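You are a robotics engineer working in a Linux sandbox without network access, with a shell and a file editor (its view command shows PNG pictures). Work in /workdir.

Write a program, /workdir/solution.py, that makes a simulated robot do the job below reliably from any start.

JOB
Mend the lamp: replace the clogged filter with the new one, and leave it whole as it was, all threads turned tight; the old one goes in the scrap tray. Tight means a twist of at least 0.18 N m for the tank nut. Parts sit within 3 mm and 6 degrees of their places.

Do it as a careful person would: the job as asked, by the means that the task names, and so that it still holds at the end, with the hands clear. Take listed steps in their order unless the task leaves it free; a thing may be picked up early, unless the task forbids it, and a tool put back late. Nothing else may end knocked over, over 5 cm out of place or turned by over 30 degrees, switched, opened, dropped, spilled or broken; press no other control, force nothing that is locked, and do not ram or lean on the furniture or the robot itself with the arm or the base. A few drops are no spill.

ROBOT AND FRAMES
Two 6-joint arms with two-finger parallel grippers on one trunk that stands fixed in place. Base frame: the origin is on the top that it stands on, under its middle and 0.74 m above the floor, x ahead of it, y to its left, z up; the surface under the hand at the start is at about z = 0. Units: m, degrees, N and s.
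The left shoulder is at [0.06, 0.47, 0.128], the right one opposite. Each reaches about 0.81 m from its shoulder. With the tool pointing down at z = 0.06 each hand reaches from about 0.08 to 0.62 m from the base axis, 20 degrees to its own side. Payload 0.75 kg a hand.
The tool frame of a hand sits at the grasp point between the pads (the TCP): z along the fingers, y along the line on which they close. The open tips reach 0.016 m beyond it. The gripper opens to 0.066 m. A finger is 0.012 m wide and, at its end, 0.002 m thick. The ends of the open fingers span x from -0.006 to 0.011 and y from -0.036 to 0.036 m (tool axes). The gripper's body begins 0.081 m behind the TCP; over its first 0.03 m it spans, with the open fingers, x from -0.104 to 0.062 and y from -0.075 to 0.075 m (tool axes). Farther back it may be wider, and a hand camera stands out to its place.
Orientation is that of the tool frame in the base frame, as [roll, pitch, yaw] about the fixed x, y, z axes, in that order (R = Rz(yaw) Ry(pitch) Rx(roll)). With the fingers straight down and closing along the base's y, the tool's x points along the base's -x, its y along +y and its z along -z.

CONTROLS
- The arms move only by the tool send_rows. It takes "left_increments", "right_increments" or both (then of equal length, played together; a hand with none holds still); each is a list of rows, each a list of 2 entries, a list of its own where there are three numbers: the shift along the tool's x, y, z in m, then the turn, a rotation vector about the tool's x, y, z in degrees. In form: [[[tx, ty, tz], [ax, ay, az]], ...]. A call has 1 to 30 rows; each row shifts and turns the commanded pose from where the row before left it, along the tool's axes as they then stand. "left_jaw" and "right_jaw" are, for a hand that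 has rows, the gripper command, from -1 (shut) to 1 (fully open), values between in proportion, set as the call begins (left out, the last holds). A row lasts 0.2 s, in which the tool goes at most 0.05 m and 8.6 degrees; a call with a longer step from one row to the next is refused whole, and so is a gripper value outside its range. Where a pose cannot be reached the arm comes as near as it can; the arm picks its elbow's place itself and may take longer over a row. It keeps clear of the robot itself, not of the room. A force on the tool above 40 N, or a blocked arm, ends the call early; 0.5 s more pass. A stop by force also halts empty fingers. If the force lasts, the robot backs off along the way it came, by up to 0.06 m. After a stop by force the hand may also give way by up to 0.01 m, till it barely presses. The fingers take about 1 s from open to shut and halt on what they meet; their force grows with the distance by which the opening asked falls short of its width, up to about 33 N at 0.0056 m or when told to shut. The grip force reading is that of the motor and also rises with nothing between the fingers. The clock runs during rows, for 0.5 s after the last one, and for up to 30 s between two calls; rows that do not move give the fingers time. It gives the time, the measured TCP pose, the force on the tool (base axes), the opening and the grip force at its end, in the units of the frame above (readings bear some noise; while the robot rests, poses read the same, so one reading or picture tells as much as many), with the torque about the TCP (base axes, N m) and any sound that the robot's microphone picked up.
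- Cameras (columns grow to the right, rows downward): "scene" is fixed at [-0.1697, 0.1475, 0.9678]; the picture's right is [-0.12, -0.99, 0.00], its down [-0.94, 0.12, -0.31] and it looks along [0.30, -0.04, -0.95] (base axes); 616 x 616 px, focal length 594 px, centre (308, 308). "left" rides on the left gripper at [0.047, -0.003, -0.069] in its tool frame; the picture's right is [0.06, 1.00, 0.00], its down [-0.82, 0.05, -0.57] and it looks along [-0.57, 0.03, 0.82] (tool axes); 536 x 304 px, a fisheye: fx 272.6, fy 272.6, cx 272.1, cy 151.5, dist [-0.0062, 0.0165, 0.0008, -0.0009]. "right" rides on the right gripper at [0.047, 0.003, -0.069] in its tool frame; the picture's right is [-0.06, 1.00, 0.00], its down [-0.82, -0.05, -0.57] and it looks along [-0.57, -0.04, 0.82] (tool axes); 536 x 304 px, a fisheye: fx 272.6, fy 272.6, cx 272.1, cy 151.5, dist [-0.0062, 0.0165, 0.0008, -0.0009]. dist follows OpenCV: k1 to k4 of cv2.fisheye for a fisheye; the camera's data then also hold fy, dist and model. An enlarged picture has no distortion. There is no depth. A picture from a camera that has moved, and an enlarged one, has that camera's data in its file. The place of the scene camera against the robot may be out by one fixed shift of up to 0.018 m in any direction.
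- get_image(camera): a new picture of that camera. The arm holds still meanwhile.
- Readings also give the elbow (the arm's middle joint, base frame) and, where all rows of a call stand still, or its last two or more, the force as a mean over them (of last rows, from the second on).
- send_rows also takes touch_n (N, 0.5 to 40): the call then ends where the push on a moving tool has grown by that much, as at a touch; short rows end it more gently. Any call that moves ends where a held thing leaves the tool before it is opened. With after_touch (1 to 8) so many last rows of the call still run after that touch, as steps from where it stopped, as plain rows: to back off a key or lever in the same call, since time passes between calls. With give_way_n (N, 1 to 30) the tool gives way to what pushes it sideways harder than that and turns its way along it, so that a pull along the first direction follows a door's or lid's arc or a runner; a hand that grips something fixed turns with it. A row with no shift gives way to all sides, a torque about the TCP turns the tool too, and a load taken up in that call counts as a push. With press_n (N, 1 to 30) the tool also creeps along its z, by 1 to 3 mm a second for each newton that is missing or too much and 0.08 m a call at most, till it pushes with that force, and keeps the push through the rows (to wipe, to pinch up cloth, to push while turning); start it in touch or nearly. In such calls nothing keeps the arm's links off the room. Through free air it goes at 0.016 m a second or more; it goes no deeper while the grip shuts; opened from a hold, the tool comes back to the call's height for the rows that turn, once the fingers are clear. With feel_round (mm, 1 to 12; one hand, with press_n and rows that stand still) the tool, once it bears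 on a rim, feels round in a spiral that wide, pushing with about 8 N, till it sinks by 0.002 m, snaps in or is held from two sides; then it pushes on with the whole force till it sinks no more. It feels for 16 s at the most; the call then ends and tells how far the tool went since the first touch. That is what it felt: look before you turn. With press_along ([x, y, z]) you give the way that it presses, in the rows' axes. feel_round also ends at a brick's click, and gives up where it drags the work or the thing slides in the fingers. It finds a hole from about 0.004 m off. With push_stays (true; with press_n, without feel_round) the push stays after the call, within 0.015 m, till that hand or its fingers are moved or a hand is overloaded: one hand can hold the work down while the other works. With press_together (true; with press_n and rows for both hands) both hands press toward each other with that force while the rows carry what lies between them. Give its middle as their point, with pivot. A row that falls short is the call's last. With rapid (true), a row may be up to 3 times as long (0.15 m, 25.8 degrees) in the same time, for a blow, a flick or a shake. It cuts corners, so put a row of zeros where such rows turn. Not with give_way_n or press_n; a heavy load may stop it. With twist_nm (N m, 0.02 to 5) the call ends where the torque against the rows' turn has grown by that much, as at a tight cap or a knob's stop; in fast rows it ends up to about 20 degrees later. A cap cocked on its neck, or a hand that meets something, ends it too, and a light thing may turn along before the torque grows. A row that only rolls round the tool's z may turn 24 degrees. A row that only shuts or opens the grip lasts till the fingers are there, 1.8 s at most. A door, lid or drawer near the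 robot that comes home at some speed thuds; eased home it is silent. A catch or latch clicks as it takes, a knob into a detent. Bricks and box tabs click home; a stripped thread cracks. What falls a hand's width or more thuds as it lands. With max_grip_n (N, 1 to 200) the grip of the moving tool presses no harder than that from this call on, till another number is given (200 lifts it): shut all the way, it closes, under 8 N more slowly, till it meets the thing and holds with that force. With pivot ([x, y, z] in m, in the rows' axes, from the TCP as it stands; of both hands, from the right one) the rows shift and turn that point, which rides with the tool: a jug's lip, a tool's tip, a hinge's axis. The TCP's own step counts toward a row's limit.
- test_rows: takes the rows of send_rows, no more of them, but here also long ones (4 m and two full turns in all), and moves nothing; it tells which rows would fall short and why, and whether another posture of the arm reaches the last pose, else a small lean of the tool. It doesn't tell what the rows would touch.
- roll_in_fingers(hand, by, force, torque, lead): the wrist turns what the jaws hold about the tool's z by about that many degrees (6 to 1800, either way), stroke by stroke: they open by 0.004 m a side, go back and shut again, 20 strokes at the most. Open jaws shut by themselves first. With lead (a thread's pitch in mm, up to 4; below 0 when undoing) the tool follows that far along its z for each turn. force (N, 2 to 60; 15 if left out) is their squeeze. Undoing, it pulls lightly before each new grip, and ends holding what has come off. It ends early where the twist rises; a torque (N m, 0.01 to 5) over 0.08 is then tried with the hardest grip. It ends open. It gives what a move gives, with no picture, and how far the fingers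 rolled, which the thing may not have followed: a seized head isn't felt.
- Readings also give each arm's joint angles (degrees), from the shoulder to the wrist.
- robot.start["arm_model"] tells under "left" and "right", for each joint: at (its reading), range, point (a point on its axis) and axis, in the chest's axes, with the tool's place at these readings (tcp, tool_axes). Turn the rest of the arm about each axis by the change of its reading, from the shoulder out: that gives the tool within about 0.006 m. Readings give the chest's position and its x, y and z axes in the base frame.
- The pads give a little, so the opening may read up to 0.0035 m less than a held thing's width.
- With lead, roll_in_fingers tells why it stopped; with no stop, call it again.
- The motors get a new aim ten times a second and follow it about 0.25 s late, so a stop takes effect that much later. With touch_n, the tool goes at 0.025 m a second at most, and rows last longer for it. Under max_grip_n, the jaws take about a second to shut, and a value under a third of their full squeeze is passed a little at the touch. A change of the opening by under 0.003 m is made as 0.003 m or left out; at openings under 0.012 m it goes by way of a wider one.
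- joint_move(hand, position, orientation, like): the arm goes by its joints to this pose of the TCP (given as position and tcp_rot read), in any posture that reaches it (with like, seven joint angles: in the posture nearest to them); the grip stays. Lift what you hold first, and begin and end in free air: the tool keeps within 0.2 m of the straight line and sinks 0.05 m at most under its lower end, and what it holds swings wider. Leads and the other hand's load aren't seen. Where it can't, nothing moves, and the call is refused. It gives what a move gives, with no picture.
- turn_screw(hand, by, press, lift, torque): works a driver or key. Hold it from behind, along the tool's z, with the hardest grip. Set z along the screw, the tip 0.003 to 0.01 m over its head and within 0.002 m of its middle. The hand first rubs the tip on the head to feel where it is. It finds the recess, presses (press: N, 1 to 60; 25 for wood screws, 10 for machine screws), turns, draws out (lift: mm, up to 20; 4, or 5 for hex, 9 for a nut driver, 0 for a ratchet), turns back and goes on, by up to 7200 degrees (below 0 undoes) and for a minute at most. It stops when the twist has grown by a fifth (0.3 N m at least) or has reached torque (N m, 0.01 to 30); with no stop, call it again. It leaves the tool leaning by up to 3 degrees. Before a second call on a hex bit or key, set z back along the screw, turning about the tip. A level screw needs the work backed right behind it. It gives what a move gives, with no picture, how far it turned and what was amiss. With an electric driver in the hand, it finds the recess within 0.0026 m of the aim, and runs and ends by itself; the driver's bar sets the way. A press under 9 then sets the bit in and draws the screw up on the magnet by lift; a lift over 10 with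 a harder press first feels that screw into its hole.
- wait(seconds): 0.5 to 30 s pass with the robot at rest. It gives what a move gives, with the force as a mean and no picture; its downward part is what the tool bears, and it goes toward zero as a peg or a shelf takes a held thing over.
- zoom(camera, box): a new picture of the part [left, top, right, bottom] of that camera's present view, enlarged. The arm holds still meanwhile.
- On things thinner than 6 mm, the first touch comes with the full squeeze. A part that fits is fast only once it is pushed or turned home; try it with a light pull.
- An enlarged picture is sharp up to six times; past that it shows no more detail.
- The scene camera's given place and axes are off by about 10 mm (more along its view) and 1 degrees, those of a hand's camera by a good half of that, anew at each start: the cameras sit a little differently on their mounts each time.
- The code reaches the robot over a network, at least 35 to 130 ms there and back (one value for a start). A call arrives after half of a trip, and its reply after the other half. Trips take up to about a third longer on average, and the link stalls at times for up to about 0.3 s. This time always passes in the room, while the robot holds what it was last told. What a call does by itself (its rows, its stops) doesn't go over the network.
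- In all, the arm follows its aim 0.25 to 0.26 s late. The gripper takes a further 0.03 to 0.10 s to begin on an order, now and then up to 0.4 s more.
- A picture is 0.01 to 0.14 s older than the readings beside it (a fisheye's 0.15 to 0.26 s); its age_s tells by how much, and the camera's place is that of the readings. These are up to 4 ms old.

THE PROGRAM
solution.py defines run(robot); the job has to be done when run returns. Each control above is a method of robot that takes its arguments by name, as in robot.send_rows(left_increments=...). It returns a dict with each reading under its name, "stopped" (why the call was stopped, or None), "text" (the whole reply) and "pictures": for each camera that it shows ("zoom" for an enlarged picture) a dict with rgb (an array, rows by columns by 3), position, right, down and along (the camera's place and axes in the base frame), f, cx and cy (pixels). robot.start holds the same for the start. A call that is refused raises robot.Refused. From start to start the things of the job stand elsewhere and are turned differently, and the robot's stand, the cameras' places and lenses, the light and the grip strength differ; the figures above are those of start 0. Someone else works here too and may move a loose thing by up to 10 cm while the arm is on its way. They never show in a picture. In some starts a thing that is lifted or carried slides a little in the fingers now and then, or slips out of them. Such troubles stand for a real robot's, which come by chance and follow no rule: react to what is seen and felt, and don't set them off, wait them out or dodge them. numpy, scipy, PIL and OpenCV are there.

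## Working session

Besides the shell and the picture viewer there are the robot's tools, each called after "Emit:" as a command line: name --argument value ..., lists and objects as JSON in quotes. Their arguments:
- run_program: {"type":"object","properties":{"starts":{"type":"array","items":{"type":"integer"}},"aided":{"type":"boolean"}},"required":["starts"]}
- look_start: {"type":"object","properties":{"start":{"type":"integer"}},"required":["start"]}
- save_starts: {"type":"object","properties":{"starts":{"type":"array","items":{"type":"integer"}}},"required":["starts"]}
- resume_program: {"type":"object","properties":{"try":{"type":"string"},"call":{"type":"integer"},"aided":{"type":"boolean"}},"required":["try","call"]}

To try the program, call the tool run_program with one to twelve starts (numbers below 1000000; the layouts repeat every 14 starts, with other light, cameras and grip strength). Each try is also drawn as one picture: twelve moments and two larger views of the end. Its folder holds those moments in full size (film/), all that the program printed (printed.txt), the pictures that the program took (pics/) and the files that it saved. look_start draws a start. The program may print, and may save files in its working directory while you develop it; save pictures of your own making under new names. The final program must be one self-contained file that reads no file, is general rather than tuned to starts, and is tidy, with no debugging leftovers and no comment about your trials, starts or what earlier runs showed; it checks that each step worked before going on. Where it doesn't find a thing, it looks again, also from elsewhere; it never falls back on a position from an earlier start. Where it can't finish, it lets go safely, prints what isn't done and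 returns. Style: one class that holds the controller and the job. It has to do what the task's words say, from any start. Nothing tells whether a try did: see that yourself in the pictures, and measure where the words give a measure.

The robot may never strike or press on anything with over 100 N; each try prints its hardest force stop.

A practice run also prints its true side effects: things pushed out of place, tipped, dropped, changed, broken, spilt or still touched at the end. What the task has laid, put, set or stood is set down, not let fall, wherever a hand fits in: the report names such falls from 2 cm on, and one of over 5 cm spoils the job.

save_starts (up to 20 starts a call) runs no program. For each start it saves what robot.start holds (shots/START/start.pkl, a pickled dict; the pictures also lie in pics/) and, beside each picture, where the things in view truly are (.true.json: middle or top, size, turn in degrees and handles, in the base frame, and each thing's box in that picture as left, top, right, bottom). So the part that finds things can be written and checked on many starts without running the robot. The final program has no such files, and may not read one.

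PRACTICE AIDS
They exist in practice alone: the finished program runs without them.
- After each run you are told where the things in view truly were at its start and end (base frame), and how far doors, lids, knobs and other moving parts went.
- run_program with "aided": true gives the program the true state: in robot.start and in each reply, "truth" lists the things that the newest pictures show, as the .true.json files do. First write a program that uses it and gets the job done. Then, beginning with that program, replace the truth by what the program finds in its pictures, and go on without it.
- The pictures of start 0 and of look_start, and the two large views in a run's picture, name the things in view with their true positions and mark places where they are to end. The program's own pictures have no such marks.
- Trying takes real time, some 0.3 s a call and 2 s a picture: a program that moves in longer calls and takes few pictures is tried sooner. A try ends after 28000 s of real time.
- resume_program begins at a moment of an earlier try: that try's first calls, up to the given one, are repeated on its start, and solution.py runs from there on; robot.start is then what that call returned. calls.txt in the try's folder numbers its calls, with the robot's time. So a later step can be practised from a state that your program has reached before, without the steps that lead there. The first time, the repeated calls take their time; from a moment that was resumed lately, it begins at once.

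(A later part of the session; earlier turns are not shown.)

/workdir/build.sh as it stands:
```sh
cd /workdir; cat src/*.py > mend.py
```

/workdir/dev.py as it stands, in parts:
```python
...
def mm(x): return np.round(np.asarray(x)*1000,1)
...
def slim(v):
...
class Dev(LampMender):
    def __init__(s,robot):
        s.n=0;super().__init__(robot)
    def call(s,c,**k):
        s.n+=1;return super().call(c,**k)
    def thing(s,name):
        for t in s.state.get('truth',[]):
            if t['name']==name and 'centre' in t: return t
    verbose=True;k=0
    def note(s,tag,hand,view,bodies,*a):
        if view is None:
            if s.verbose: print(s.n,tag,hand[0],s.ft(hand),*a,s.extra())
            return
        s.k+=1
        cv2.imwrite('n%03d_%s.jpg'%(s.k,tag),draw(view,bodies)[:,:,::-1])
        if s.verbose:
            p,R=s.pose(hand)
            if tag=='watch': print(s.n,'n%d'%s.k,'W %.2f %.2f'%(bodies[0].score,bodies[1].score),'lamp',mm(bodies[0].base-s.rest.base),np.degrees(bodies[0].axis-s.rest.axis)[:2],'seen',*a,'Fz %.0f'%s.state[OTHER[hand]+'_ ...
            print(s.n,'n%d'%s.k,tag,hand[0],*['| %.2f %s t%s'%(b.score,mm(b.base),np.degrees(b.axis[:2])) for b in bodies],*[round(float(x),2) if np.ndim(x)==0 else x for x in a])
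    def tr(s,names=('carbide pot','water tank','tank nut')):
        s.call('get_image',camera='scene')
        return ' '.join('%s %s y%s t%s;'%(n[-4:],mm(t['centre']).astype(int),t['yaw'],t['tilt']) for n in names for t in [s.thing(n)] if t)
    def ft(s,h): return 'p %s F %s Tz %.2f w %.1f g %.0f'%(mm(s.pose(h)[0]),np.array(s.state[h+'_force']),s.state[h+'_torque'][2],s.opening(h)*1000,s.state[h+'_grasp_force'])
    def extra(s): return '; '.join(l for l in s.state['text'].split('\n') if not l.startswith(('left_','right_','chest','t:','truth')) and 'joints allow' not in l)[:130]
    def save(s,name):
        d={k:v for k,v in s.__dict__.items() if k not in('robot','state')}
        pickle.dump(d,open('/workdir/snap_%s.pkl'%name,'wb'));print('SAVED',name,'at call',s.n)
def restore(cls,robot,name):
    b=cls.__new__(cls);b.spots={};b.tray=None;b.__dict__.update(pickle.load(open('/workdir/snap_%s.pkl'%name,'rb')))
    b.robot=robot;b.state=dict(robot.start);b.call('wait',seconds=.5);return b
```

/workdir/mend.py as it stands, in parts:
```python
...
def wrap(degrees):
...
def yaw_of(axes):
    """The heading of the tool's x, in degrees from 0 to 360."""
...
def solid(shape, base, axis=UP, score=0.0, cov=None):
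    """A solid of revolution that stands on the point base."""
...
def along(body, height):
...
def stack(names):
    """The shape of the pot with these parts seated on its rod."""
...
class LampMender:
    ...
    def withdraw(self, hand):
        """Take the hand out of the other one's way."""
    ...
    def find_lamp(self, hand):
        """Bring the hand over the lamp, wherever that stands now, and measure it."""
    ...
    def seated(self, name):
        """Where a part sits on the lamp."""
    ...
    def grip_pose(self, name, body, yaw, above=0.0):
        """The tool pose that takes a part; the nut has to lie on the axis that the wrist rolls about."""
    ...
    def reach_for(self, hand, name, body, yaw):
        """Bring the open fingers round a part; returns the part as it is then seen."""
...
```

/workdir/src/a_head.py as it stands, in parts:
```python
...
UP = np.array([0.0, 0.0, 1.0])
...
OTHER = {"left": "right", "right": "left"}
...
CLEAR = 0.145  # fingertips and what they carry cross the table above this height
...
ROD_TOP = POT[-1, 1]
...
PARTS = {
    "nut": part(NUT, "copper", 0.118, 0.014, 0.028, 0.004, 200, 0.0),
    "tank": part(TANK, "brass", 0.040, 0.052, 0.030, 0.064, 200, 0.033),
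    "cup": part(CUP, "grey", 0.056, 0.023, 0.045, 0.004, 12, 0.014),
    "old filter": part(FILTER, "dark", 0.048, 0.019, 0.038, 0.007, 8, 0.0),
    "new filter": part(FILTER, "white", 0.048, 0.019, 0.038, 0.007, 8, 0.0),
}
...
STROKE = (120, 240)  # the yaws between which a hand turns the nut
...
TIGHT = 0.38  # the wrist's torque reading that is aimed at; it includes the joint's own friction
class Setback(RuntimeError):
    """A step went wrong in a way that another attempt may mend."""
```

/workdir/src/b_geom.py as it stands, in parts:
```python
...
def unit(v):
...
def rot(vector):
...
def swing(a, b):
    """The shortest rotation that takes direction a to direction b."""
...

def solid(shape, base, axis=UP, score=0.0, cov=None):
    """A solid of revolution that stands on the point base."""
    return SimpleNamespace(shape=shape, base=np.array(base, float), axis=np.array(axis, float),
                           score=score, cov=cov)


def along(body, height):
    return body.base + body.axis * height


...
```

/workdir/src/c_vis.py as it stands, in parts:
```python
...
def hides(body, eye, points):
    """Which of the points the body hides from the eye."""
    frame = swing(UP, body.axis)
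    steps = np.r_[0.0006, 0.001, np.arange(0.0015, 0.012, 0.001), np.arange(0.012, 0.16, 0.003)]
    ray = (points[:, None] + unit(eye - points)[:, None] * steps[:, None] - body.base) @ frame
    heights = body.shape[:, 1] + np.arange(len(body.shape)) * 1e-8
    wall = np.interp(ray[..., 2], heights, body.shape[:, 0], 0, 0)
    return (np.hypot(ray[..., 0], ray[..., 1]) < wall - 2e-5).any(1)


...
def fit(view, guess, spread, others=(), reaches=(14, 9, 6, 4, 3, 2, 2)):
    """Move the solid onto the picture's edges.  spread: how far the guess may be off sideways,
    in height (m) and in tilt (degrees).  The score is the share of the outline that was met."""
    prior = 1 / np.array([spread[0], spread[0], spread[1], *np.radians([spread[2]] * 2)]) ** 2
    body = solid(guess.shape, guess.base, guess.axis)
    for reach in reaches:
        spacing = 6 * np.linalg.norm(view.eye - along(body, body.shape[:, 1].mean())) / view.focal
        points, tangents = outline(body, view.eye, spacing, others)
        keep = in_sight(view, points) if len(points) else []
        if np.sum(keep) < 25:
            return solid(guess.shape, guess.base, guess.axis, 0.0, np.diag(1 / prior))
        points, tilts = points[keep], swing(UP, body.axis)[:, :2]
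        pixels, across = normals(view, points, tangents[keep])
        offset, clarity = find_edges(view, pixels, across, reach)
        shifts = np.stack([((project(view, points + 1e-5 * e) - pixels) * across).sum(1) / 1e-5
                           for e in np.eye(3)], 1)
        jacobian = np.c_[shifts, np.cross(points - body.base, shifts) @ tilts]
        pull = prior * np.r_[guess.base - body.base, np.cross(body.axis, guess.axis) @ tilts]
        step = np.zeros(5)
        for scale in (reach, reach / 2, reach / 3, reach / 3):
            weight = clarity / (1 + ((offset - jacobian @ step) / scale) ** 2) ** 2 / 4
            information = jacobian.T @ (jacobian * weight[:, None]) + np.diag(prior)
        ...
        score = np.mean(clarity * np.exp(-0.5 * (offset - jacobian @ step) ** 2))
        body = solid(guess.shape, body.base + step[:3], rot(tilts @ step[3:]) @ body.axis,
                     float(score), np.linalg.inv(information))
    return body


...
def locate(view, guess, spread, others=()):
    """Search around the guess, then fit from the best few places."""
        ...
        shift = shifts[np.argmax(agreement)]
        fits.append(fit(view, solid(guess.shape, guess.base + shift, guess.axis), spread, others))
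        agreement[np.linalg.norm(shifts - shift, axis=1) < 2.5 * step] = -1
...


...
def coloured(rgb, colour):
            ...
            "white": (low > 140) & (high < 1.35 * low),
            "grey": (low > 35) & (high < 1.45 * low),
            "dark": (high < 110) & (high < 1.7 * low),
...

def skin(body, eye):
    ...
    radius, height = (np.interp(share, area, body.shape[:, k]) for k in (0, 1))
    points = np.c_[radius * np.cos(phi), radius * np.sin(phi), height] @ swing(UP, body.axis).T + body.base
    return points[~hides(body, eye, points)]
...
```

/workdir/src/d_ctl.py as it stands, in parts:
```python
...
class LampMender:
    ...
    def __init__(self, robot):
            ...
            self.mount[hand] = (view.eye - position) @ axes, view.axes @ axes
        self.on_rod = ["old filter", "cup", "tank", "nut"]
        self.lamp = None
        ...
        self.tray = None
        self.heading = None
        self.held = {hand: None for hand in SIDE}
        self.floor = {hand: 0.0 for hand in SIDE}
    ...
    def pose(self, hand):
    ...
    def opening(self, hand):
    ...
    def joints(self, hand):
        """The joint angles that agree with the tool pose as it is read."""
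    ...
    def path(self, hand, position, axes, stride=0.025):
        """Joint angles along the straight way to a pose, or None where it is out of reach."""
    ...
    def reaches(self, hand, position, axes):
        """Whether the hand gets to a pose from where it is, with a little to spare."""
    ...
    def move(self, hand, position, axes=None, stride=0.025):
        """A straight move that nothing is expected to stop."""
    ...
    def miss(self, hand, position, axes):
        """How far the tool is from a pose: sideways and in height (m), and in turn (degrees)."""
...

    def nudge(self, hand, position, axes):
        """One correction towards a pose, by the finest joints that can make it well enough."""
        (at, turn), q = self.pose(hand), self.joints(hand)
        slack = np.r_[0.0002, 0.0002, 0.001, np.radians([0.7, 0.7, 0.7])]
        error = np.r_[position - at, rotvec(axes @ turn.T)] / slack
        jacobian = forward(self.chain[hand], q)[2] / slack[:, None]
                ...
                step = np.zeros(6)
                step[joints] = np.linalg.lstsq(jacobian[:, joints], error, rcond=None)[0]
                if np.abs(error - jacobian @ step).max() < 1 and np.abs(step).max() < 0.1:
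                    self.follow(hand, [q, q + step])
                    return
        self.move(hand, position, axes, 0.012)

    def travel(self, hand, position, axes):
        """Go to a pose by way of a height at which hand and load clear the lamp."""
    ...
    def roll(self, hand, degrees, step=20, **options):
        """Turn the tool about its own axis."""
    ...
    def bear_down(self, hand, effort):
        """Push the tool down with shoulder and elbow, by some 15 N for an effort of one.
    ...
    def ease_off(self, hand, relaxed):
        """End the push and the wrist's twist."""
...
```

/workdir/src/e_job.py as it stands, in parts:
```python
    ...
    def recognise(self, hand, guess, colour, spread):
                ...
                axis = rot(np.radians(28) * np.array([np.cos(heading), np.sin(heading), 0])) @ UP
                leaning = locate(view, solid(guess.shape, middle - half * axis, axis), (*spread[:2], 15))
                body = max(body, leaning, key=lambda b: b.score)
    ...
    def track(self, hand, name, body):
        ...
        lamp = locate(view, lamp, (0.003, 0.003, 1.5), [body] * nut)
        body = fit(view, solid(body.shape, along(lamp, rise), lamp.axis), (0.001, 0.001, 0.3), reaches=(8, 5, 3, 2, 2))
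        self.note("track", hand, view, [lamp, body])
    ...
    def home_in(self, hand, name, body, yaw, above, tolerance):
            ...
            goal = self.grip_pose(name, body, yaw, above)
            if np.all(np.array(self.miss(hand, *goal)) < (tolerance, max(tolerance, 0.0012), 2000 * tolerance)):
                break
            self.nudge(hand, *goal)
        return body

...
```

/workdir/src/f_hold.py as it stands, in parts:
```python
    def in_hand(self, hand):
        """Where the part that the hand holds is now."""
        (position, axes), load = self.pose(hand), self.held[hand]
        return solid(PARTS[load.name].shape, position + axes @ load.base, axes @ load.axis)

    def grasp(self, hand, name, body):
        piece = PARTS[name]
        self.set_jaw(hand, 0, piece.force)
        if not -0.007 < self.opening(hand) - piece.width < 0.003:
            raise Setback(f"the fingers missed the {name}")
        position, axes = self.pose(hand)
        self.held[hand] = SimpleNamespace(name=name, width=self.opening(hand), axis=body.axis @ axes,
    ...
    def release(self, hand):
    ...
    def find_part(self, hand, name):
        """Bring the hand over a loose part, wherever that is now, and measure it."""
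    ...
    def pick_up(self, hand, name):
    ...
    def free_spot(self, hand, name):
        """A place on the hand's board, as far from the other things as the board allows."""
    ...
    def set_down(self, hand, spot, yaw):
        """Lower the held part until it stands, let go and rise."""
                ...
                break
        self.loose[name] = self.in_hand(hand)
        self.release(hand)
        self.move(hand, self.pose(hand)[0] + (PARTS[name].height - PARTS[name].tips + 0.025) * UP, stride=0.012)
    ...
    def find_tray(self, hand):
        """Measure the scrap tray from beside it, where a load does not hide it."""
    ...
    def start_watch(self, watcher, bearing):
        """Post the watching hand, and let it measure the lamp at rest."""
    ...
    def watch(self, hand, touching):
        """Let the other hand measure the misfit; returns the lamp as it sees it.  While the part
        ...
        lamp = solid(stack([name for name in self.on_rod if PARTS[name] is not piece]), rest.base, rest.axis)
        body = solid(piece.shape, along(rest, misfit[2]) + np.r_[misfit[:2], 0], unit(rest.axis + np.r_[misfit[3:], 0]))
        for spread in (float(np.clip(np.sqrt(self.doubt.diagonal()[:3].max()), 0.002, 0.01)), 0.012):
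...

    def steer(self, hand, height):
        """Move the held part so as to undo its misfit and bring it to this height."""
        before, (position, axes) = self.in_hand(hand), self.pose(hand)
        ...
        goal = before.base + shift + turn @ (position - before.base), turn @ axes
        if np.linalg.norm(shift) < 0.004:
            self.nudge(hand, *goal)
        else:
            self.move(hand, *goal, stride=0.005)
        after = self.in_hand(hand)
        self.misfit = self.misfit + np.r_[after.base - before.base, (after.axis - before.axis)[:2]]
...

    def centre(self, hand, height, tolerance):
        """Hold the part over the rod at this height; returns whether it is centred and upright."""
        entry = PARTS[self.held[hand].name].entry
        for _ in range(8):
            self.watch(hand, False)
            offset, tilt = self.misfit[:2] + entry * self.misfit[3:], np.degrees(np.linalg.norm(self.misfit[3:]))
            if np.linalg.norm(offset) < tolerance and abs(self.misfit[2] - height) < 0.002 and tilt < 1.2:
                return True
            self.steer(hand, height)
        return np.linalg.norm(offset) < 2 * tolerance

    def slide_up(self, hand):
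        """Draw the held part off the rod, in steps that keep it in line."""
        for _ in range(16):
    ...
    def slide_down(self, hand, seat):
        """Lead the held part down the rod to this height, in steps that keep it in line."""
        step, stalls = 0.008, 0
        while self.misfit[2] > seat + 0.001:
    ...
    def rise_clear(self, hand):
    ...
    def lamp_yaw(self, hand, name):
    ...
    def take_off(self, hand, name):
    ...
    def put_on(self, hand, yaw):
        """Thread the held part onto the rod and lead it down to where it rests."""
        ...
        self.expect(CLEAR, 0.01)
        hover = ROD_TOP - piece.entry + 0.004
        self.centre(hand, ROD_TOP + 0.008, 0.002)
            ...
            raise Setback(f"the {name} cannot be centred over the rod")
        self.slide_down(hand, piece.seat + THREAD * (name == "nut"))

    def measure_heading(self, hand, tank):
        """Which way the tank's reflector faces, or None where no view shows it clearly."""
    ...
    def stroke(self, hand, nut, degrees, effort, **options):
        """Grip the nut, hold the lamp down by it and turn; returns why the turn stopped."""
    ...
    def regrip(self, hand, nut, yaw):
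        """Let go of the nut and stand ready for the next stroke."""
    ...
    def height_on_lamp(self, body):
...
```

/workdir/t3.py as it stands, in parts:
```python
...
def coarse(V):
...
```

View /workdir/m1.png

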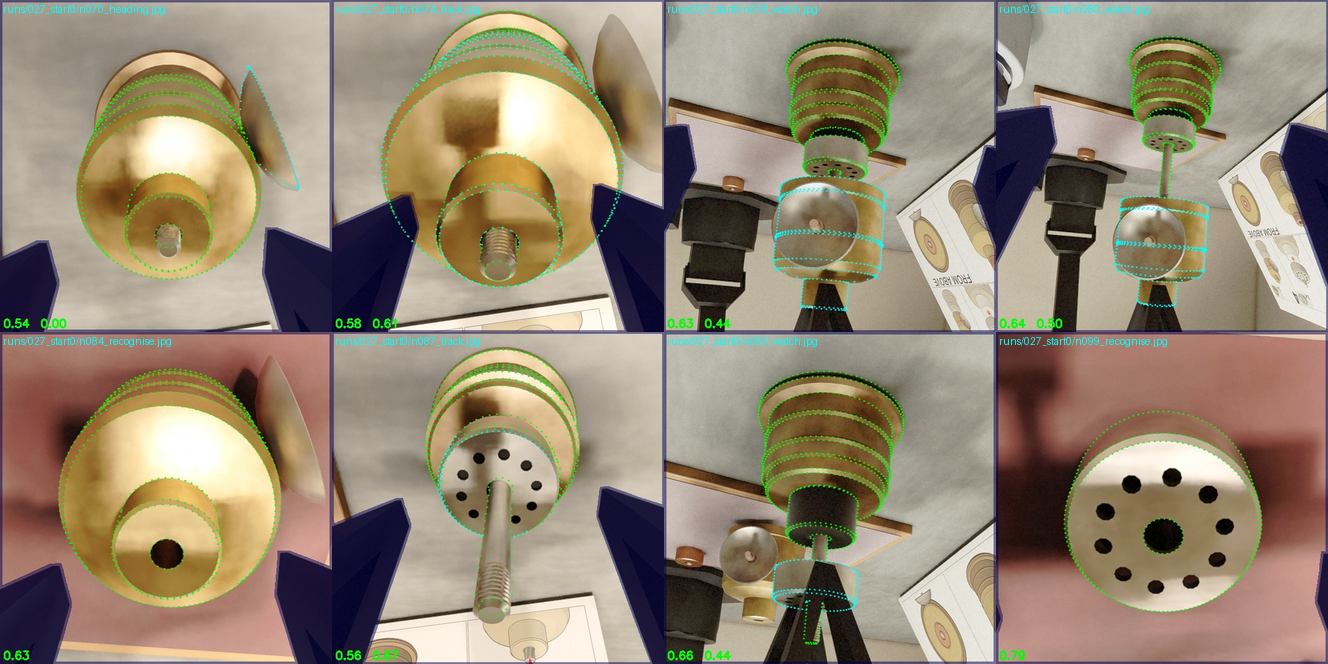

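```bash
cd /workdir && python3 - <<'E'
p='src/c_vis.py';s=open(p).read()
s=s.replace('''"grey": (low > 35) & (high < 1.45 * low),''','''"steel": (low > 25) & (r < 1.38 * g),''');open(p,'w').write(s)
p='src/a_head.py';s=open(p).read()
s=s.replace('"grey"','"steel"');open(p,'w').write(s)
p='src/f_hold.py';s=open(p).read()
s=s.replace('''        piece = PARTS[name]
        for _ in range(3):
            guess = self.loose.get(name)
''','''        piece = PARTS[name]
        self.withdraw(OTHER[hand])
        for _ in range(3):
            guess = self.loose.get(name)
''')
s+='''    def screw_on(self, hand):
        """Run the nut down the thread from where it is, and turn it tight."""
        if self.held[hand]:
            nut = self.in_hand(hand)
            self.stroke(hand, nut, STROKE[1] - STROKE[0], 0.2, step=8)
            self.on_rod.append("nut")
            self.lamp = solid(stack(self.on_rod), along(nut, -self.misfit[2]))
            nut = self.regrip(hand, nut, STROKE[1])
        else:
            self.find_lamp(hand)
            nut = self.reach_for(hand, "nut", self.seated("nut"), STROKE[1])
        heights = [self.height_on_lamp(nut)]
        while len(heights) < 30:
            self.grasp(hand, "nut", nut)
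            low = heights[-1] < PARTS["nut"].seat + 0.002
            relaxed = self.bear_down(hand, 0.6 if low else 0.3)
            stopped = self.roll(hand, STROKE[1] - STROKE[0], 6 if low else 12, twist_nm=0.12)
            self.note("stroke", hand, None, [], heights[-1] * 1000)
            tight = stopped and low and self.tighten(hand)
            self.ease_off(hand, relaxed)
            nut = self.regrip(hand, nut, STROKE[1])
            heights.append(self.height_on_lamp(nut))
            if tight:
                return
            if len(heights) > 5 and heights[-6] - heights[-1] < 0.0008:
                break
        raise Setback("the nut does not run down its thread")

    def tighten(self, hand):
        """Turn on in small steps; returns whether the torque that is aimed at was reached."""
        for _ in range(14):
            torque = self.state[f"{hand}_torque"][2]
            if torque > TIGHT:
                return True
            self.roll(hand, float(np.clip((TIGHT + 0.02 - torque) / 0.025, 2, 6)))
            self.note("tighten", hand, None, [])
        return False

'''
open(p,'w').write(s)
open('src/g_steps.py','w').write('''    # ---- the steps

    def choose_hand(self, name):
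        """The hand that holds a part, else the one that is to take it."""
        for hand, load in self.held.items():
            if load and load.name == name:
                return hand
        if name in self.loose:
            first = "left" if self.loose[name].base[1] > 0 else "right"
        else:
            first = "left" if "filter" in name else "right"
        top = self.grip_pose(name, solid(PARTS[name].shape, np.r_[self.lamp.base[:2], CLEAR + 0.005]), 180)
        return first if self.reaches(first, *top) else OTHER[first]

    def fetch(self, hand, name):
        if name in self.on_rod:
            self.take_off(hand, name)
        elif not self.held[hand]:
            self.pick_up(hand, name)

    def put_aside(self, name):
        hand = self.choose_hand(name)
        if not self.held[hand]:
            self.spots[name] = self.free_spot(hand, name)
        self.fetch(hand, name)
        self.set_down(hand, self.spots[name], 180)

    def scrap(self, name):
        hand = self.choose_hand(name)
        if not self.tray:
            self.find_tray(hand)
        self.fetch(hand, name)
        tray = self.find_tray(hand)
        self.set_down(hand, tray.middle, np.degrees(np.arctan2(tray.long[1], tray.long[0])) % 180 + 90)

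    def put_back(self, name):
        hand = self.choose_hand(name)
        if name not in self.on_rod:
            if name == "tank" and not self.held[hand]:
                heading = self.measure_heading(hand, self.find_part(hand, name))
                self.fetch(hand, name)
                self.tank_yaw = yaw_of(self.pose(hand)[1]) + wrap(self.heading - heading)
            self.fetch(hand, name)
            self.put_on(hand, {"tank": self.tank_yaw, "nut": STROKE[1]}.get(name) or self.lamp_yaw(hand, name))
        if name == "nut":
            self.screw_on(hand)
        else:
            self.release(hand)
            self.on_rod.append(name)
        self.rise_clear(hand)

''')
p='src/d_ctl.py';s=open(p).read()
s=s.replace("        self.heading = None\n","        self.heading = self.tank_yaw = None\n        self.rest = self.misfit = self.doubt = None\n");open(p,'w').write(s)
p='dev.py';s=open(p).read()
s=s.replace("b.spots={};","b.spots={};b.tank_yaw=None;")
s=s.replace("            print(s.n,'n%d'%s.k,tag,hand[0]","            if tag!='track' or s.verbose>1: print(s.n,'n%d'%s.k,tag,hand[0]")
s=s.replace("[:130]","[:75]")
open(p,'w').write(s)
E
sh build.sh
cat > solution.py <<'E'
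import sys
sys.path.insert(0,'/workdir')
from dev import *
def run(robot):
    b=restore(Dev,robot,'off-20');h='right';b.verbose=False;b.on_rod.remove('nut')
    b.set_down(h,np.array([.08,-.28,.01]),180)
    b.put_aside('tank');b.put_aside('cup');b.save('bare')
    b.verbose=True
    b.scrap('old filter');print(b.tr(['clogged filter']));b.save('scrapped')
    for name,tn in(('new filter','filter'),('cup','filter cup'),('tank','water tank'),('nut','tank nut')):
        b.put_back(name);print(b.tr(['carbide pot',tn]));b.save(name[-3:]+'_on')
E
```

```text
(no output)
```

Emit:
resume_program --try "025_start0" --call 341 --aided true

```text
start 0: the program crashed; ended at 603 s after 273 calls; force stops 0; side effects: cb filter is still touched; picture: runs/028_start0/film.png
truly, at the start (base frame, m): carbide pot middle [0.166, -0.025, 0.064], turned -160.0 degrees; filter middle [0.009, 0.206, 0.021], turned -47.0 degrees; water tank middle [0.164, -0.02, 0.079], turned -160.0 degrees; tank nut middle [0.166, -0.025, 0.125], turned -160.0 degrees; scrap tray top [0.317, 0.166, 0.004], turned -103.0 degrees; carbide lamp leaflet middle [0.424, -0.16, 0.133], turned -83.0 degrees; scrap tray middle [0.317, 0.166, 0.011], turned -103.0 degrees; carbide lamp parts board middle [0.134, -0.235, 0.005], turned -99.0 degrees; carbide lamp parts board middle [0.076, 0.23, 0.005], turned -83.0 degrees
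truly, at the end (base frame, m): carbide pot middle [0.164, -0.028, 0.064], turned -158.0 degrees; filter middle [0.166, -0.027, 0.142], turned -122.0 degrees; filter cup middle [0.058, -0.219, 0.018], turned -158.0 degrees; water tank middle [0.152, -0.206, 0.049], turned -158.0 degrees; tank nut middle [0.082, -0.286, 0.017], turned -108.0 degrees; clogged filter middle [0.313, 0.162, 0.015], turned -76.0 degrees; scrap tray top [0.317, 0.166, 0.004], turned -103.0 degrees; carbide lamp parts board middle [0.134, -0.235, 0.005], turned -99.0 degrees; carbide lamp leaflet middle [0.424, -0.16, 0.133], turned -83.0 degrees; scrap tray middle [0.317, 0.166, 0.011], turned -103.0 degrees; carbide lamp parts board middle [0.076, 0.23, 0.005], turned -83.0 degrees
seen [ -1.2  -0.8 133.4] [-1.1 -2.2] [ -0.9  -0.4 133.4] [-0.2 -1. ] Fz -4
576 n129 W 0.66 0.47 lamp [0. 0. 0.] [0. 0.] seen [  0.1  -3.  141.3] [-0.5  0.3] [  0.2  -2.7 141.3] [-0.3  0.7] Fz 5
579 n130 W 0.70 0.48 lamp [0. 0. 0.] [0. 0.] seen [  0.2  -0.4 137.3] [-0.1 -0.4] [  0.4  -0.2 137.3] [0.1 0.1] Fz -1
580 n131 W 0.69 0.47 lamp [0. 0. 0.] [0. 0.] seen [  0.   -0.6 137.4] [-0.1 -0.6] [  0.3  -0.2 137.3] [ 0.1 -0.1] Fz -1
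583 n132 W 0.69 0.45 lamp [0. 0. 0.] [0. 0.] seen [  0.3  -1.  137.1] [-0.1  0.1] [  0.5  -0.7 137.1] [-0.   0.1] Fz 4
586 n133 W 0.69 0.51 lamp [0. 0. 0.] [0. 0.] seen [ -0.2  -0.1 132.1] [-1.1 -1.8] [  0.1   0.4 132. ] [-0.2 -0.4] Fz 4
591 n134 recognise r | 0.66 [162.3 -29.1  -4.3] t[0.4 0.9] 1.0
592 n135 W 0.69 0.57 lamp [0. 0. 0.] [0. 0.] seen [ -3.4  -0.1 131.5] [-0.2 -0.7] [ -3.2  -4.6 132.2] [-0.2 -0.4] Fz 4
595 n136 W 0.68 0.59 lamp [0. 0. 0.] [0. 0.] seen [ -0.7  -0.7 130.5] [-0.3 -0.4] [ -0.7  -0.2 130.5] [-0.3 -0.1] Fz 4
598 n137 W 0.69 0.59 lamp [0. 0. 0.] [0. 0.] seen [  2.2   0.2 133.6] [-0.3 -1. ] [  2.1   0.2 133.5] [-0.4 -0. ] Fz 5
601 n138 W 0.69 0.58 lamp [0. 0. 0.] [0. 0.] seen [ -0.8   0.8 128.4] [ 0.1 -0. ] [ -0.8   0.9 128.4] [ 0.2 -0.3] Fz 2
604 n139 W 0.69 0.59 lamp [0. 0. 0.] [0. 0.] seen [  0.4   1.4 129.9] [-0.2 -0.2] [  0.3   1.5 129.9] [-0.2 -0.4] Fz -7
607 n140 W 0.69 0.56 lamp [0. 0. 0.] [0. 0.] seen [  0.2   0.5 133.8] [-0.2 -0.2] [  0.2   0.6 133.8] [-0.2 -0. ] Fz -1
610 n141 W 0.68 0.53 lamp [0. 0. 0.] [0. 0.] seen [ -1.1  -1.  133.6] [1.  0.2] [ -1.   -1.  133.6] [0.6 0.4] Fz 4
613 n142 W 0.69 0.61 lamp [0. 0. 0.] [0. 0.] seen [  1.4  -0.4 132. ] [ 0.1 -0.6] [  1.3  -0.6 132. ] [0.1 0.1] Fz -1
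Traceback (most recent call last):
  File "solution.py", line 11, in run
    b.put_back(name);print(b.tr(['carbide pot',tn]));b.save(name[-3:]+'_on')
    ~~~~~~~~~~^^^^^^
  File "/workdir/mend.py", line 1347, in put_back
    self.put_on(hand, {"tank": self.tank_yaw, "nut": STROKE[1]}.get(name) or self.lamp_yaw(hand, name))
    ~~~~~~~~~~~^^^^^^^^^^^^^^^^^^^^^^^^^^^^^^^^^^^^^^^^^^^^^^^^^^^^^^^^^^^^^^^^^^^^^^^^^^^^^^^^^^^^^^^^
  File "/workdir/mend.py", line 1211, in put_on
    raise Setback(f"the {name} cannot be centred over the rod")
mend.Setback: the new filter cannot be centred over the rod
```

```bash
cd /workdir; wc -l mend.py; d=runs/028_start0; grep -v Traceback $d/printed.txt | head -42 | cut -c1-165; cat mot.py | head -60
```

```text
1357 mend.py
SAVED bare at call 469
481 n102 recognise l | 0.67 [166.8 -24.9  -1.1] t[0.1 0. ] 0.92
485 n103 recognise r | 0.63 [162.  -28.1  -5.4] t[0.3 1.2] 0.88
507 n110 W 0.70 0.45 lamp [-0.1 -0.6  0.5] [ 0.  -0.1] seen [-1.1  0.9 47.5] [ 1.  -0.1] [-1.   0.  47.9] [ 1. -0.] Fz 2
510 n111 W 0.67 0.52 lamp [-0.  -0.8  0.6] [ 0.  -0.3] seen [-0.8  0.9 68. ] [ 0.5 -0.3] [-0.8  0.3 68.2] [ 0.4 -0.1] Fz -2
513 n112 W 0.68 0.49 lamp [ 0.4 -0.7  0.5] [ 0.  -0.3] seen [-0.7  1.2 84.9] [-0.1 -0.1] [-0.7  0.4 85.1] [-0.1 -0.1] Fz -6
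516 n113 W 0.69 0.56 lamp [ 0.6 -0.8  0.5] [ 0.  -0.3] seen [ -0.7  -0.5 102.3] [-0.6 -0. ] [ -0.7   0.2 102.2] [-0.4 -0.1] Fz -8
519 n114 W 0.69 0.58 lamp [ 0.5 -0.8  0.6] [ 0.  -0.4] seen [ -0.4   0.5 122.7] [-0.5  0.4] [ -0.4   0.1 122.8] [-0.2  0.1] Fz -7
522 n115 W 0.67 0.54 lamp [ 0.6 -0.8  0.6] [ 0.  -0.3] seen [  0.6   1.1 141.1] [-0.6  0.2] [  0.6  -0.1 141.2] [-0.5  0.3] Fz -4
523 n116 hold l | 0.37 [169.9 -25.8 139.5] t[-4.1  0.3] [ 0.8  0.1 -0.5]
531 n117 hold l | 0.34 [313.7 164.8  28.9] t[1.2 2.6] [-0.7  0.1 -0.8]
532 touch l p [317.5 165.7  27.4] F [-2.6  3.3 -1.3] Tz 0.01 w 33.8 g 7 0.0004896403583385459 stopped in row 10 (left hand): the force on the tool changed by as much
536 n118 recognise l | 0.78 [314.3 164.9   3.9] t[0.  0.4] 0.78
lter [313 162  15] y-76.0 t0;
SAVED scrapped at call 537
544 n119 recognise l | 0.63 [  8.6 206.7  11.4] t[0.8 1.3] 0.61
547 n120 recognise l | 0.76 [ 13.8 209.7   9.3] t[ 0.2 -0.3] 0.52
561 n124 hold l | 0.34 [ 15.1 211.9  33.1] t[-0.7  1. ] [ 0.5 -1.6  0.1]
565 n125 recognise r | 0.67 [144.9 -18.4  -0.6] t[ 1.5 -0.1] 1.0
569 n126 hold l | 0.28 [170.8 -23.  145.5] t[ 0.5 -0.4] [2.1 0.5 1. ]
570 n127 W 0.63 0.49 lamp [0. 0. 0.] [0. 0.] seen [  5.4   7.2 146.6] [-1.  -0.7] [  4.8   6.2 146.6] [-0.7 -0.2] Fz -8
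573 n128 W 0.69 0.49 lamp [0. 0. 0.] [0. 0.] seen [ -1.2  -0.8 133.4] [-1.1 -2.2] [ -0.9  -0.4 133.4] [-0.2 -1. ] Fz -4
576 n129 W 0.66 0.47 lamp [0. 0. 0.] [0. 0.] seen [  0.1  -3.  141.3] [-0.5  0.3] [  0.2  -2.7 141.3] [-0.3  0.7] Fz 5
579 n130 W 0.70 0.48 lamp [0. 0. 0.] [0. 0.] seen [  0.2  -0.4 137.3] [-0.1 -0.4] [  0.4  -0.2 137.3] [0.1 0.1] Fz -1
580 n131 W 0.69 0.47 lamp [0. 0. 0.] [0. 0.] seen [  0.   -0.6 137.4] [-0.1 -0.6] [  0.3  -0.2 137.3] [ 0.1 -0.1] Fz -1
583 n132 W 0.69 0.45 lamp [0. 0. 0.] [0. 0.] seen [  0.3  -1.  137.1] [-0.1  0.1] [  0.5  -0.7 137.1] [-0.   0.1] Fz 4
586 n133 W 0.69 0.51 lamp [0. 0. 0.] [0. 0.] seen [ -0.2  -0.1 132.1] [-1.1 -1.8] [  0.1   0.4 132. ] [-0.2 -0.4] Fz 4
591 n134 recognise r | 0.66 [162.3 -29.1  -4.3] t[0.4 0.9] 1.0
592 n135 W 0.69 0.57 lamp [0. 0. 0.] [0. 0.] seen [ -3.4  -0.1 131.5] [-0.2 -0.7] [ -3.2  -4.6 132.2] [-0.2 -0.4] Fz 4
595 n136 W 0.68 0.59 lamp [0. 0. 0.] [0. 0.] seen [ -0.7  -0.7 130.5] [-0.3 -0.4] [ -0.7  -0.2 130.5] [-0.3 -0.1] Fz 4
598 n137 W 0.69 0.59 lamp [0. 0. 0.] [0. 0.] seen [  2.2   0.2 133.6] [-0.3 -1. ] [  2.1   0.2 133.5] [-0.4 -0. ] Fz 5
601 n138 W 0.69 0.58 lamp [0. 0. 0.] [0. 0.] seen [ -0.8   0.8 128.4] [ 0.1 -0. ] [ -0.8   0.9 128.4] [ 0.2 -0.3] Fz 2
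604 n139 W 0.69 0.59 lamp [0. 0. 0.] [0. 0.] seen [  0.4   1.4 129.9] [-0.2 -0.2] [  0.3   1.5 129.9] [-0.2 -0.4] Fz -7
607 n140 W 0.69 0.56 lamp [0. 0. 0.] [0. 0.] seen [  0.2   0.5 133.8] [-0.2 -0.2] [  0.2   0.6 133.8] [-0.2 -0. ] Fz -1
610 n141 W 0.68 0.53 lamp [0. 0. 0.] [0. 0.] seen [ -1.1  -1.  133.6] [1.  0.2] [ -1.   -1.  133.6] [0.6 0.4] Fz 4
613 n142 W 0.69 0.61 lamp [0. 0. 0.] [0. 0.] seen [  1.4  -0.4 132. ] [ 0.1 -0.6] [  1.3  -0.6 132. ] [0.1 0.1] Fz -1
  File "<frozen runpy>", line 203, in _run_module_as_main
  File "<frozen runpy>", line 88, in _run_code
  File "solution.py", line 11, in run
    b.put_back(name);print(b.tr(['carbide pot',tn]));b.save(name[-3:]+'_on')
from lib import *
def rot(v): return Rot.from_rotvec(v).as_matrix()
def rotvec(R): return Rot.from_matrix(R).as_rotvec()
class M(B):
    def __init__(s,robot):
        super().__init__(robot)
        st=robot.start
        if 'arm_model' not in st:
            st=pickle.load(open('/workdir/shots/0/start.pkl','rb'))
        s.K={h:Kin(st['arm_model'][h]) for h in('left','right')}
        s.qc={h:s.q(h)-s.lag(h,s.q(h),np.ones(6))*0 for h in s.K}
        s.data=[];s.quiet=False;s.hide=['filter']
    def q(s,h):
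        p,R=s.pose(h)
        return s.K[h].ik(p,R,np.radians(np.array(s.last[h+'_joint angles'])[IDX]))
    def lag(s,h,q,sg):
        p,R,J=s.K[h].fk(q)
        w=p-0.2*R[:,2]-s.K[h].P[1]; r=np.hypot(w[0],w[1])
        up=np.array([-.15,-0.25+1.75*(r-.26),-.15,-.15,-.15,-.2])
        dn=np.array([.15,1.6+4.5*(r-.26),.4,.15,.25,.2])
        return np.radians(np.where(sg>0,up,dn))
    def play(s,h,qs,**k):
        K=s.K[h];rows=[];p0,R0,_=K.fk(s.qc[h])
        for q in qs:
            p1,R1,_=K.fk(q)
            rows+=s.rows(p0,R0,p1,R1,0.045,8.0 if np.abs(rotvec(R0.T@R1)[:2]).max()>1e-3 else 23);p0,R0=p1,R1
        for i in range(0,len(rows),30):
            r=s.call('send_rows',**{h+'_increments':rows[i:i+30]},**k)
            if r['stopped']: break
        s.qc[h]=qs[-1].copy()
        return r
    def line(s,h,p,R,v=0.025,w=7,hold=0.0,**k):
        K=s.K[h];p0,R0=s.pose(h);q=s.q(h);q0=q.copy();p=np.array(p,float)
        rv=rotvec(R0.T@R)
        n=int(max(1,np.ceil(np.linalg.norm(p-p0)/v),np.ceil(np.degrees(np.linalg.norm(rv))/w)))
        path=[q]
        for i in range(1,n+1):
            path.append(K.ik(p0+(p-p0)*i/n,R0@rot(rv*i/n),path[-1]))
        qc=s.qc[h].copy();cmds=[];ref=q.copy();last=np.zeros(6)
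        for i in range(1,n+1):
            d=path[i]-ref;mv=np.abs(d)>np.radians([.04,.12,.06,.06,.06,.15])
            lg=s.lag(h,path[i],d)
            new=np.where(mv,path[i]-lg,qc)
            if i==1 and n>1 and mv[1] and abs(ref[1]-lg[1]-qc[1])>np.radians(.7):
                pre=qc.copy();pre[1]=ref[1]-lg[1];cmds.append(pre)
            ref=np.where(mv,path[i],ref);last=np.where(mv,np.sign(d),last);qc=new;cmds.append(qc)
        r=s.play(h,cmds,**k)
        q1=s.q(h)
        s.data.append((h,q0,q1,path[-1],s.qc[h].copy(),last))
        return r
    def goto(s,h,p,R=None,tol=0.001,tries=4,v=0.025,w=7,**k):
        p=np.array(p,float)
        if R is None:R=s.pose(h)[1]
        for i in range(tries):
            q0=s.q(h)
            r=s.line(h,p,R,v,w,**k)
            _,_,q1,qt,qc,last=s.data[-1]
            moved=(np.abs(q1-q0)>np.radians(.5))&(last!=0)
            est=np.clip(qc,q1-s.lag(h,q1,-np.ones(6)),q1-s.lag(h,q1,np.ones(6)))
            est=np.where(moved,q1-s.lag(h,q1,last),est)
```

```bash
cd /workdir && d=runs/028_start0; python3 mont.py m1.png 4 0.62 $d/n11[68]* $d/n12[046]* $d/n13[35]* $d/n107*
```

```text
(no output)
```

View /workdir/m1.png

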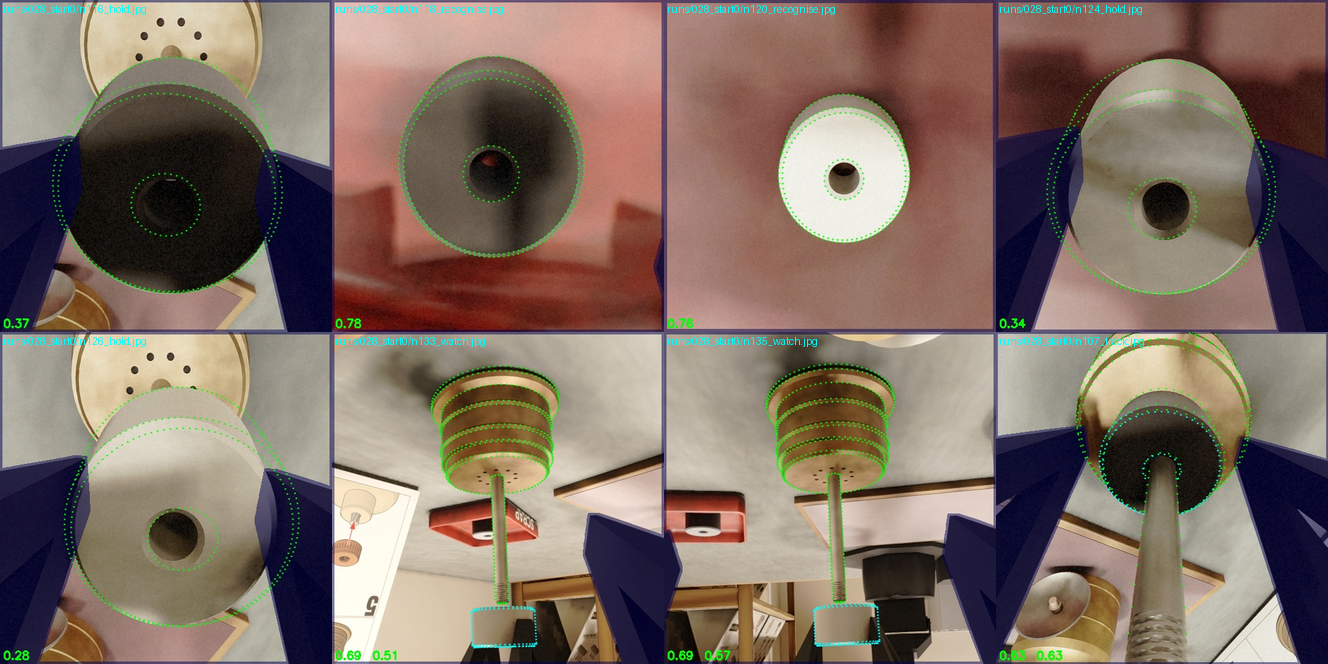

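```bash
cd /workdir && python3 - <<'E'
p='src/b_geom.py';s=open(p).read()
i=s.index('def solid(');j=s.index('def along')
s=s[:i]+'''def solid(shape, base, axis=UP, squash=np.eye(3), score=0.0):
    """A solid of revolution that stands on the point base; squash is its deformation in a grip."""
    return SimpleNamespace(shape=shape, base=np.array(base, float), axis=np.array(axis, float),
                           squash=squash, score=score)


def moved(body, base, axis=None, score=0.0):
    return solid(body.shape, base, body.axis if axis is None else axis, body.squash, score)


def frame_of(body):
    """The map from the solid's own coordinates to the base axes."""
    return body.squash @ swing(UP, body.axis)


'''+s[j:]
open(p,'w').write(s)
p='src/c_vis.py';s=open(p).read()
s=s.replace('''    frame = swing(UP, body.axis)
    steps =''','''    frame = np.linalg.inv(frame_of(body)).T
    steps =''')
s=s.replace('''    frame = swing(UP, body.axis)
    local = (eye - body.base) @ frame
''','''    frame = frame_of(body)
    local = np.linalg.solve(frame, eye - body.base)
''')
s=s.replace('''    body = solid(guess.shape, guess.base, guess.axis)
    for reach''','''    body = guess
    for reach''')
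s=s.replace("return solid(guess.shape, guess.base, guess.axis, 0.0, np.diag(1 / prior))","return moved(guess, guess.base)")
s=s.replace('''        body = solid(guess.shape, body.base + step[:3], rot(tilts @ step[3:]) @ body.axis,
                     float(score), np.linalg.inv(information))''','''        body = moved(body, body.base + step[:3], rot(tilts @ step[3:]) @ body.axis, float(score))''')
s=s.replace("fit(view, solid(guess.shape, guess.base + shift, guess.axis), spread, others)","fit(view, moved(guess, guess.base + shift), spread, others)")
s=s.replace("@ swing(UP, body.axis).T + body.base","@ frame_of(body).T + body.base")
open(p,'w').write(s)
p='src/a_head.py';s=open(p).read()
s=s.replace('0.007, 8, 0.0)','0.007, 5, 0.0)');open(p,'w').write(s)

p='src/d_ctl.py';s=open(p).read()
s=s.replace('''    def nudge(self, hand, position, axes):
        """One correction towards a pose, by the finest joints that can make it well enough."""
        (at, turn), q = self.pose(hand), self.joints(hand)
        slack = np.r_[0.0002, 0.0002, 0.001, np.radians([0.7, 0.7, 0.7])]
''','''    def nudge(self, hand, position, axes, play):
        """One correction towards a pose, by the finest joints that can make it well enough.
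        The height may stay off by play, since the shoulder's friction makes small steps coarse."""
        (at, turn), q = self.pose(hand), self.joints(hand)
        slack = np.r_[0.0002, 0.0002, play, np.radians([1.1, 1.1, 1.1])]
''')
s=s.replace('''                step[joints] = np.linalg.lstsq(jacobian[:, joints], error, rcond=None)[0]
''','''                step[joints] = np.linalg.lstsq(jacobian[:, joints], error, rcond=None)[0]
''')
s=s.replace("self.move(hand, position, axes, 0.012)\n\n    def travel","self.move(hand, position, axes, 0.006)\n\n    def travel")
open(p,'w').write(s)
p='src/e_job.py';s=open(p).read()
s=s.replace('''            if np.all(np.array(self.miss(hand, *goal)) < (tolerance, max(tolerance, 0.0012), 2000 * tolerance)):
                break
            self.nudge(hand, *goal)
''','''            play = max(tolerance, 0.0018)
            if np.all(np.array(self.miss(hand, *goal)) < (tolerance, play, 1000 * play)):
                break
            self.nudge(hand, *goal, play)
''')
s=s.replace("locate(view, solid(guess.shape, middle - half * axis, axis)","locate(view, moved(guess, middle - half * axis, axis)")
s=s.replace("fit(view, solid(body.shape, along(lamp, rise), lamp.axis)","fit(view, moved(body, along(lamp, rise), lamp.axis)")
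open(p,'w').write(s)

p='src/f_hold.py';s=open(p).read()
s=s.replace('''        return solid(PARTS[load.name].shape, position + axes @ load.base, axes @ load.axis)
''','''        narrowed = min(0, (load.width + 0.0005) / PARTS[load.name].width - 1) * ("filter" in load.name)
        squash = np.eye(3) + narrowed * axes @ np.diag([-0.3, 1, 0]) @ axes.T
        return solid(PARTS[load.name].shape, position + axes @ load.base, axes @ load.axis, squash)
''')
s=s.replace("body = solid(piece.shape, along(rest, misfit[2]) + np.r_[misfit[:2], 0], unit(rest.axis + np.r_[misfit[3:], 0]))",
"body = moved(self.in_hand(hand), along(rest, misfit[2]) + np.r_[misfit[:2], 0],\n                     unit(rest.axis + np.r_[misfit[3:], 0]))")
s=s.replace("self.loose[name] = self.in_hand(hand)\n","self.loose[name] = solid(PARTS[name].shape, self.in_hand(hand).base)\n")
s=s.replace('''    def steer(self, hand, height):
        """Move the held part so as to undo its misfit and bring it to this height."""''','''    def steer(self, hand, height, play=0.0005):
        """Move the held part so as to undo its misfit and bring it within play of this height."""''')
s=s.replace('''        if np.linalg.norm(shift) < 0.004:
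            self.nudge(hand, *goal)
        else:
            self.move(hand, *goal, stride=0.005)
''','''        self.nudge(hand, *goal, play)
''')
i=s.index('    def centre(');j=s.index('    def slide_up')
s=s[:i]+'''    def centre(self, hand, height, tolerance):
        """Hold the part upright over the rod, near this height; returns how far off it was."""
        entry, offsets = PARTS[self.held[hand].name].entry, []
        for attempt in range(12):
            self.watch(hand, False)
            offsets.append(np.linalg.norm(self.misfit[:2] + entry * self.misfit[3:]))
            tilt = np.degrees(np.linalg.norm(self.misfit[3:]))
            if offsets[-1] < tolerance * (1 + attempt / 8) and abs(self.misfit[2] - height) < 0.0035 and tilt < 1.5:
                return offsets[0]
            self.steer(hand, height, 0.003)
        raise Setback(f"the {self.held[hand].name} cannot be centred over the rod")

'''+s[j:]
i=s.index('        hover = ROD_TOP');j=s.index('        self.slide_down(hand, piece.seat')
s=s[:i]+'''        hover = ROD_TOP - piece.entry + 0.006
        self.centre(hand, ROD_TOP + 0.012, 0.002)
        self.centre(hand, hover, 0.0008)
        for bearing in (sideways, oblique, sideways):
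            self.start_watch(watcher, bearing)
            if self.centre(hand, hover, 0.0005) < 0.002:
                break
'''+s[j:]
s=s.replace("step, stalls = 0.008, 0","step, stalls = 0.01, 0")
open(p,'w').write(s)
p='dev.py';s=open(p).read()
s=s.replace("""b.robot=robot;""","""b.robot=robot
    for x in [b.lamp,getattr(b,'rest',None),*b.loose.values()]:
        if x: x.squash=np.eye(3)
    """).replace("    ;b.state","    b.state")
s=s.replace("        s.k+=1\n","        s.k+=1\n        if tag in s.dump: pickle.dump((slim(view),bodies,s.pose(hand),s.opening(hand)),open('n%03d_%s.pkl'%(s.k,tag),'wb'))\n").replace("verbose=True;k=0","verbose=True;k=0;dump=()")
s=s.replace("""'lamp',mm(bodies[0].base-s.rest.base),np.degrees(bodies[0].axis-s.rest.axis)[:2],'seen'""","""*(() if bodies[0] is s.rest else ('lamp',mm(bodies[0].base-s.rest.base),np.degrees(bodies[0].axis-s.rest.axis)[:2])),'seen'""")
open(p,'w').write(s)
E
sh build.sh; tail -8 dev.py
cat > solution.py <<'E'
import sys
sys.path.insert(0,'/workdir')
from dev import *
def run(robot):
    b=restore(Dev,robot,'scrapped');b.verbose=True;b.dump=('hold',)
    for name,tn in(('new filter','filter'),('cup','filter cup'),('tank','water tank'),('nut','tank nut')):
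        b.put_back(name);print(b.tr(['carbide pot',tn]));b.save(name[-3:]+'_on')
E
```

```text
        d={k:v for k,v in s.__dict__.items() if k not in('robot','state')}
        pickle.dump(d,open('/workdir/snap_%s.pkl'%name,'wb'));print('SAVED',name,'at call',s.n)
def restore(cls,robot,name):
    b=cls.__new__(cls);b.spots={};b.tank_yaw=None;b.tray=None;b.__dict__.update(pickle.load(open('/workdir/snap_%s.pkl'%name,'rb')))
    b.robot=robot
    for x in [b.lamp,getattr(b,'rest',None),*b.loose.values()]:
        if x: x.squash=np.eye(3)
    b.state=dict(robot.start);b.call('wait',seconds=.5);return b
```

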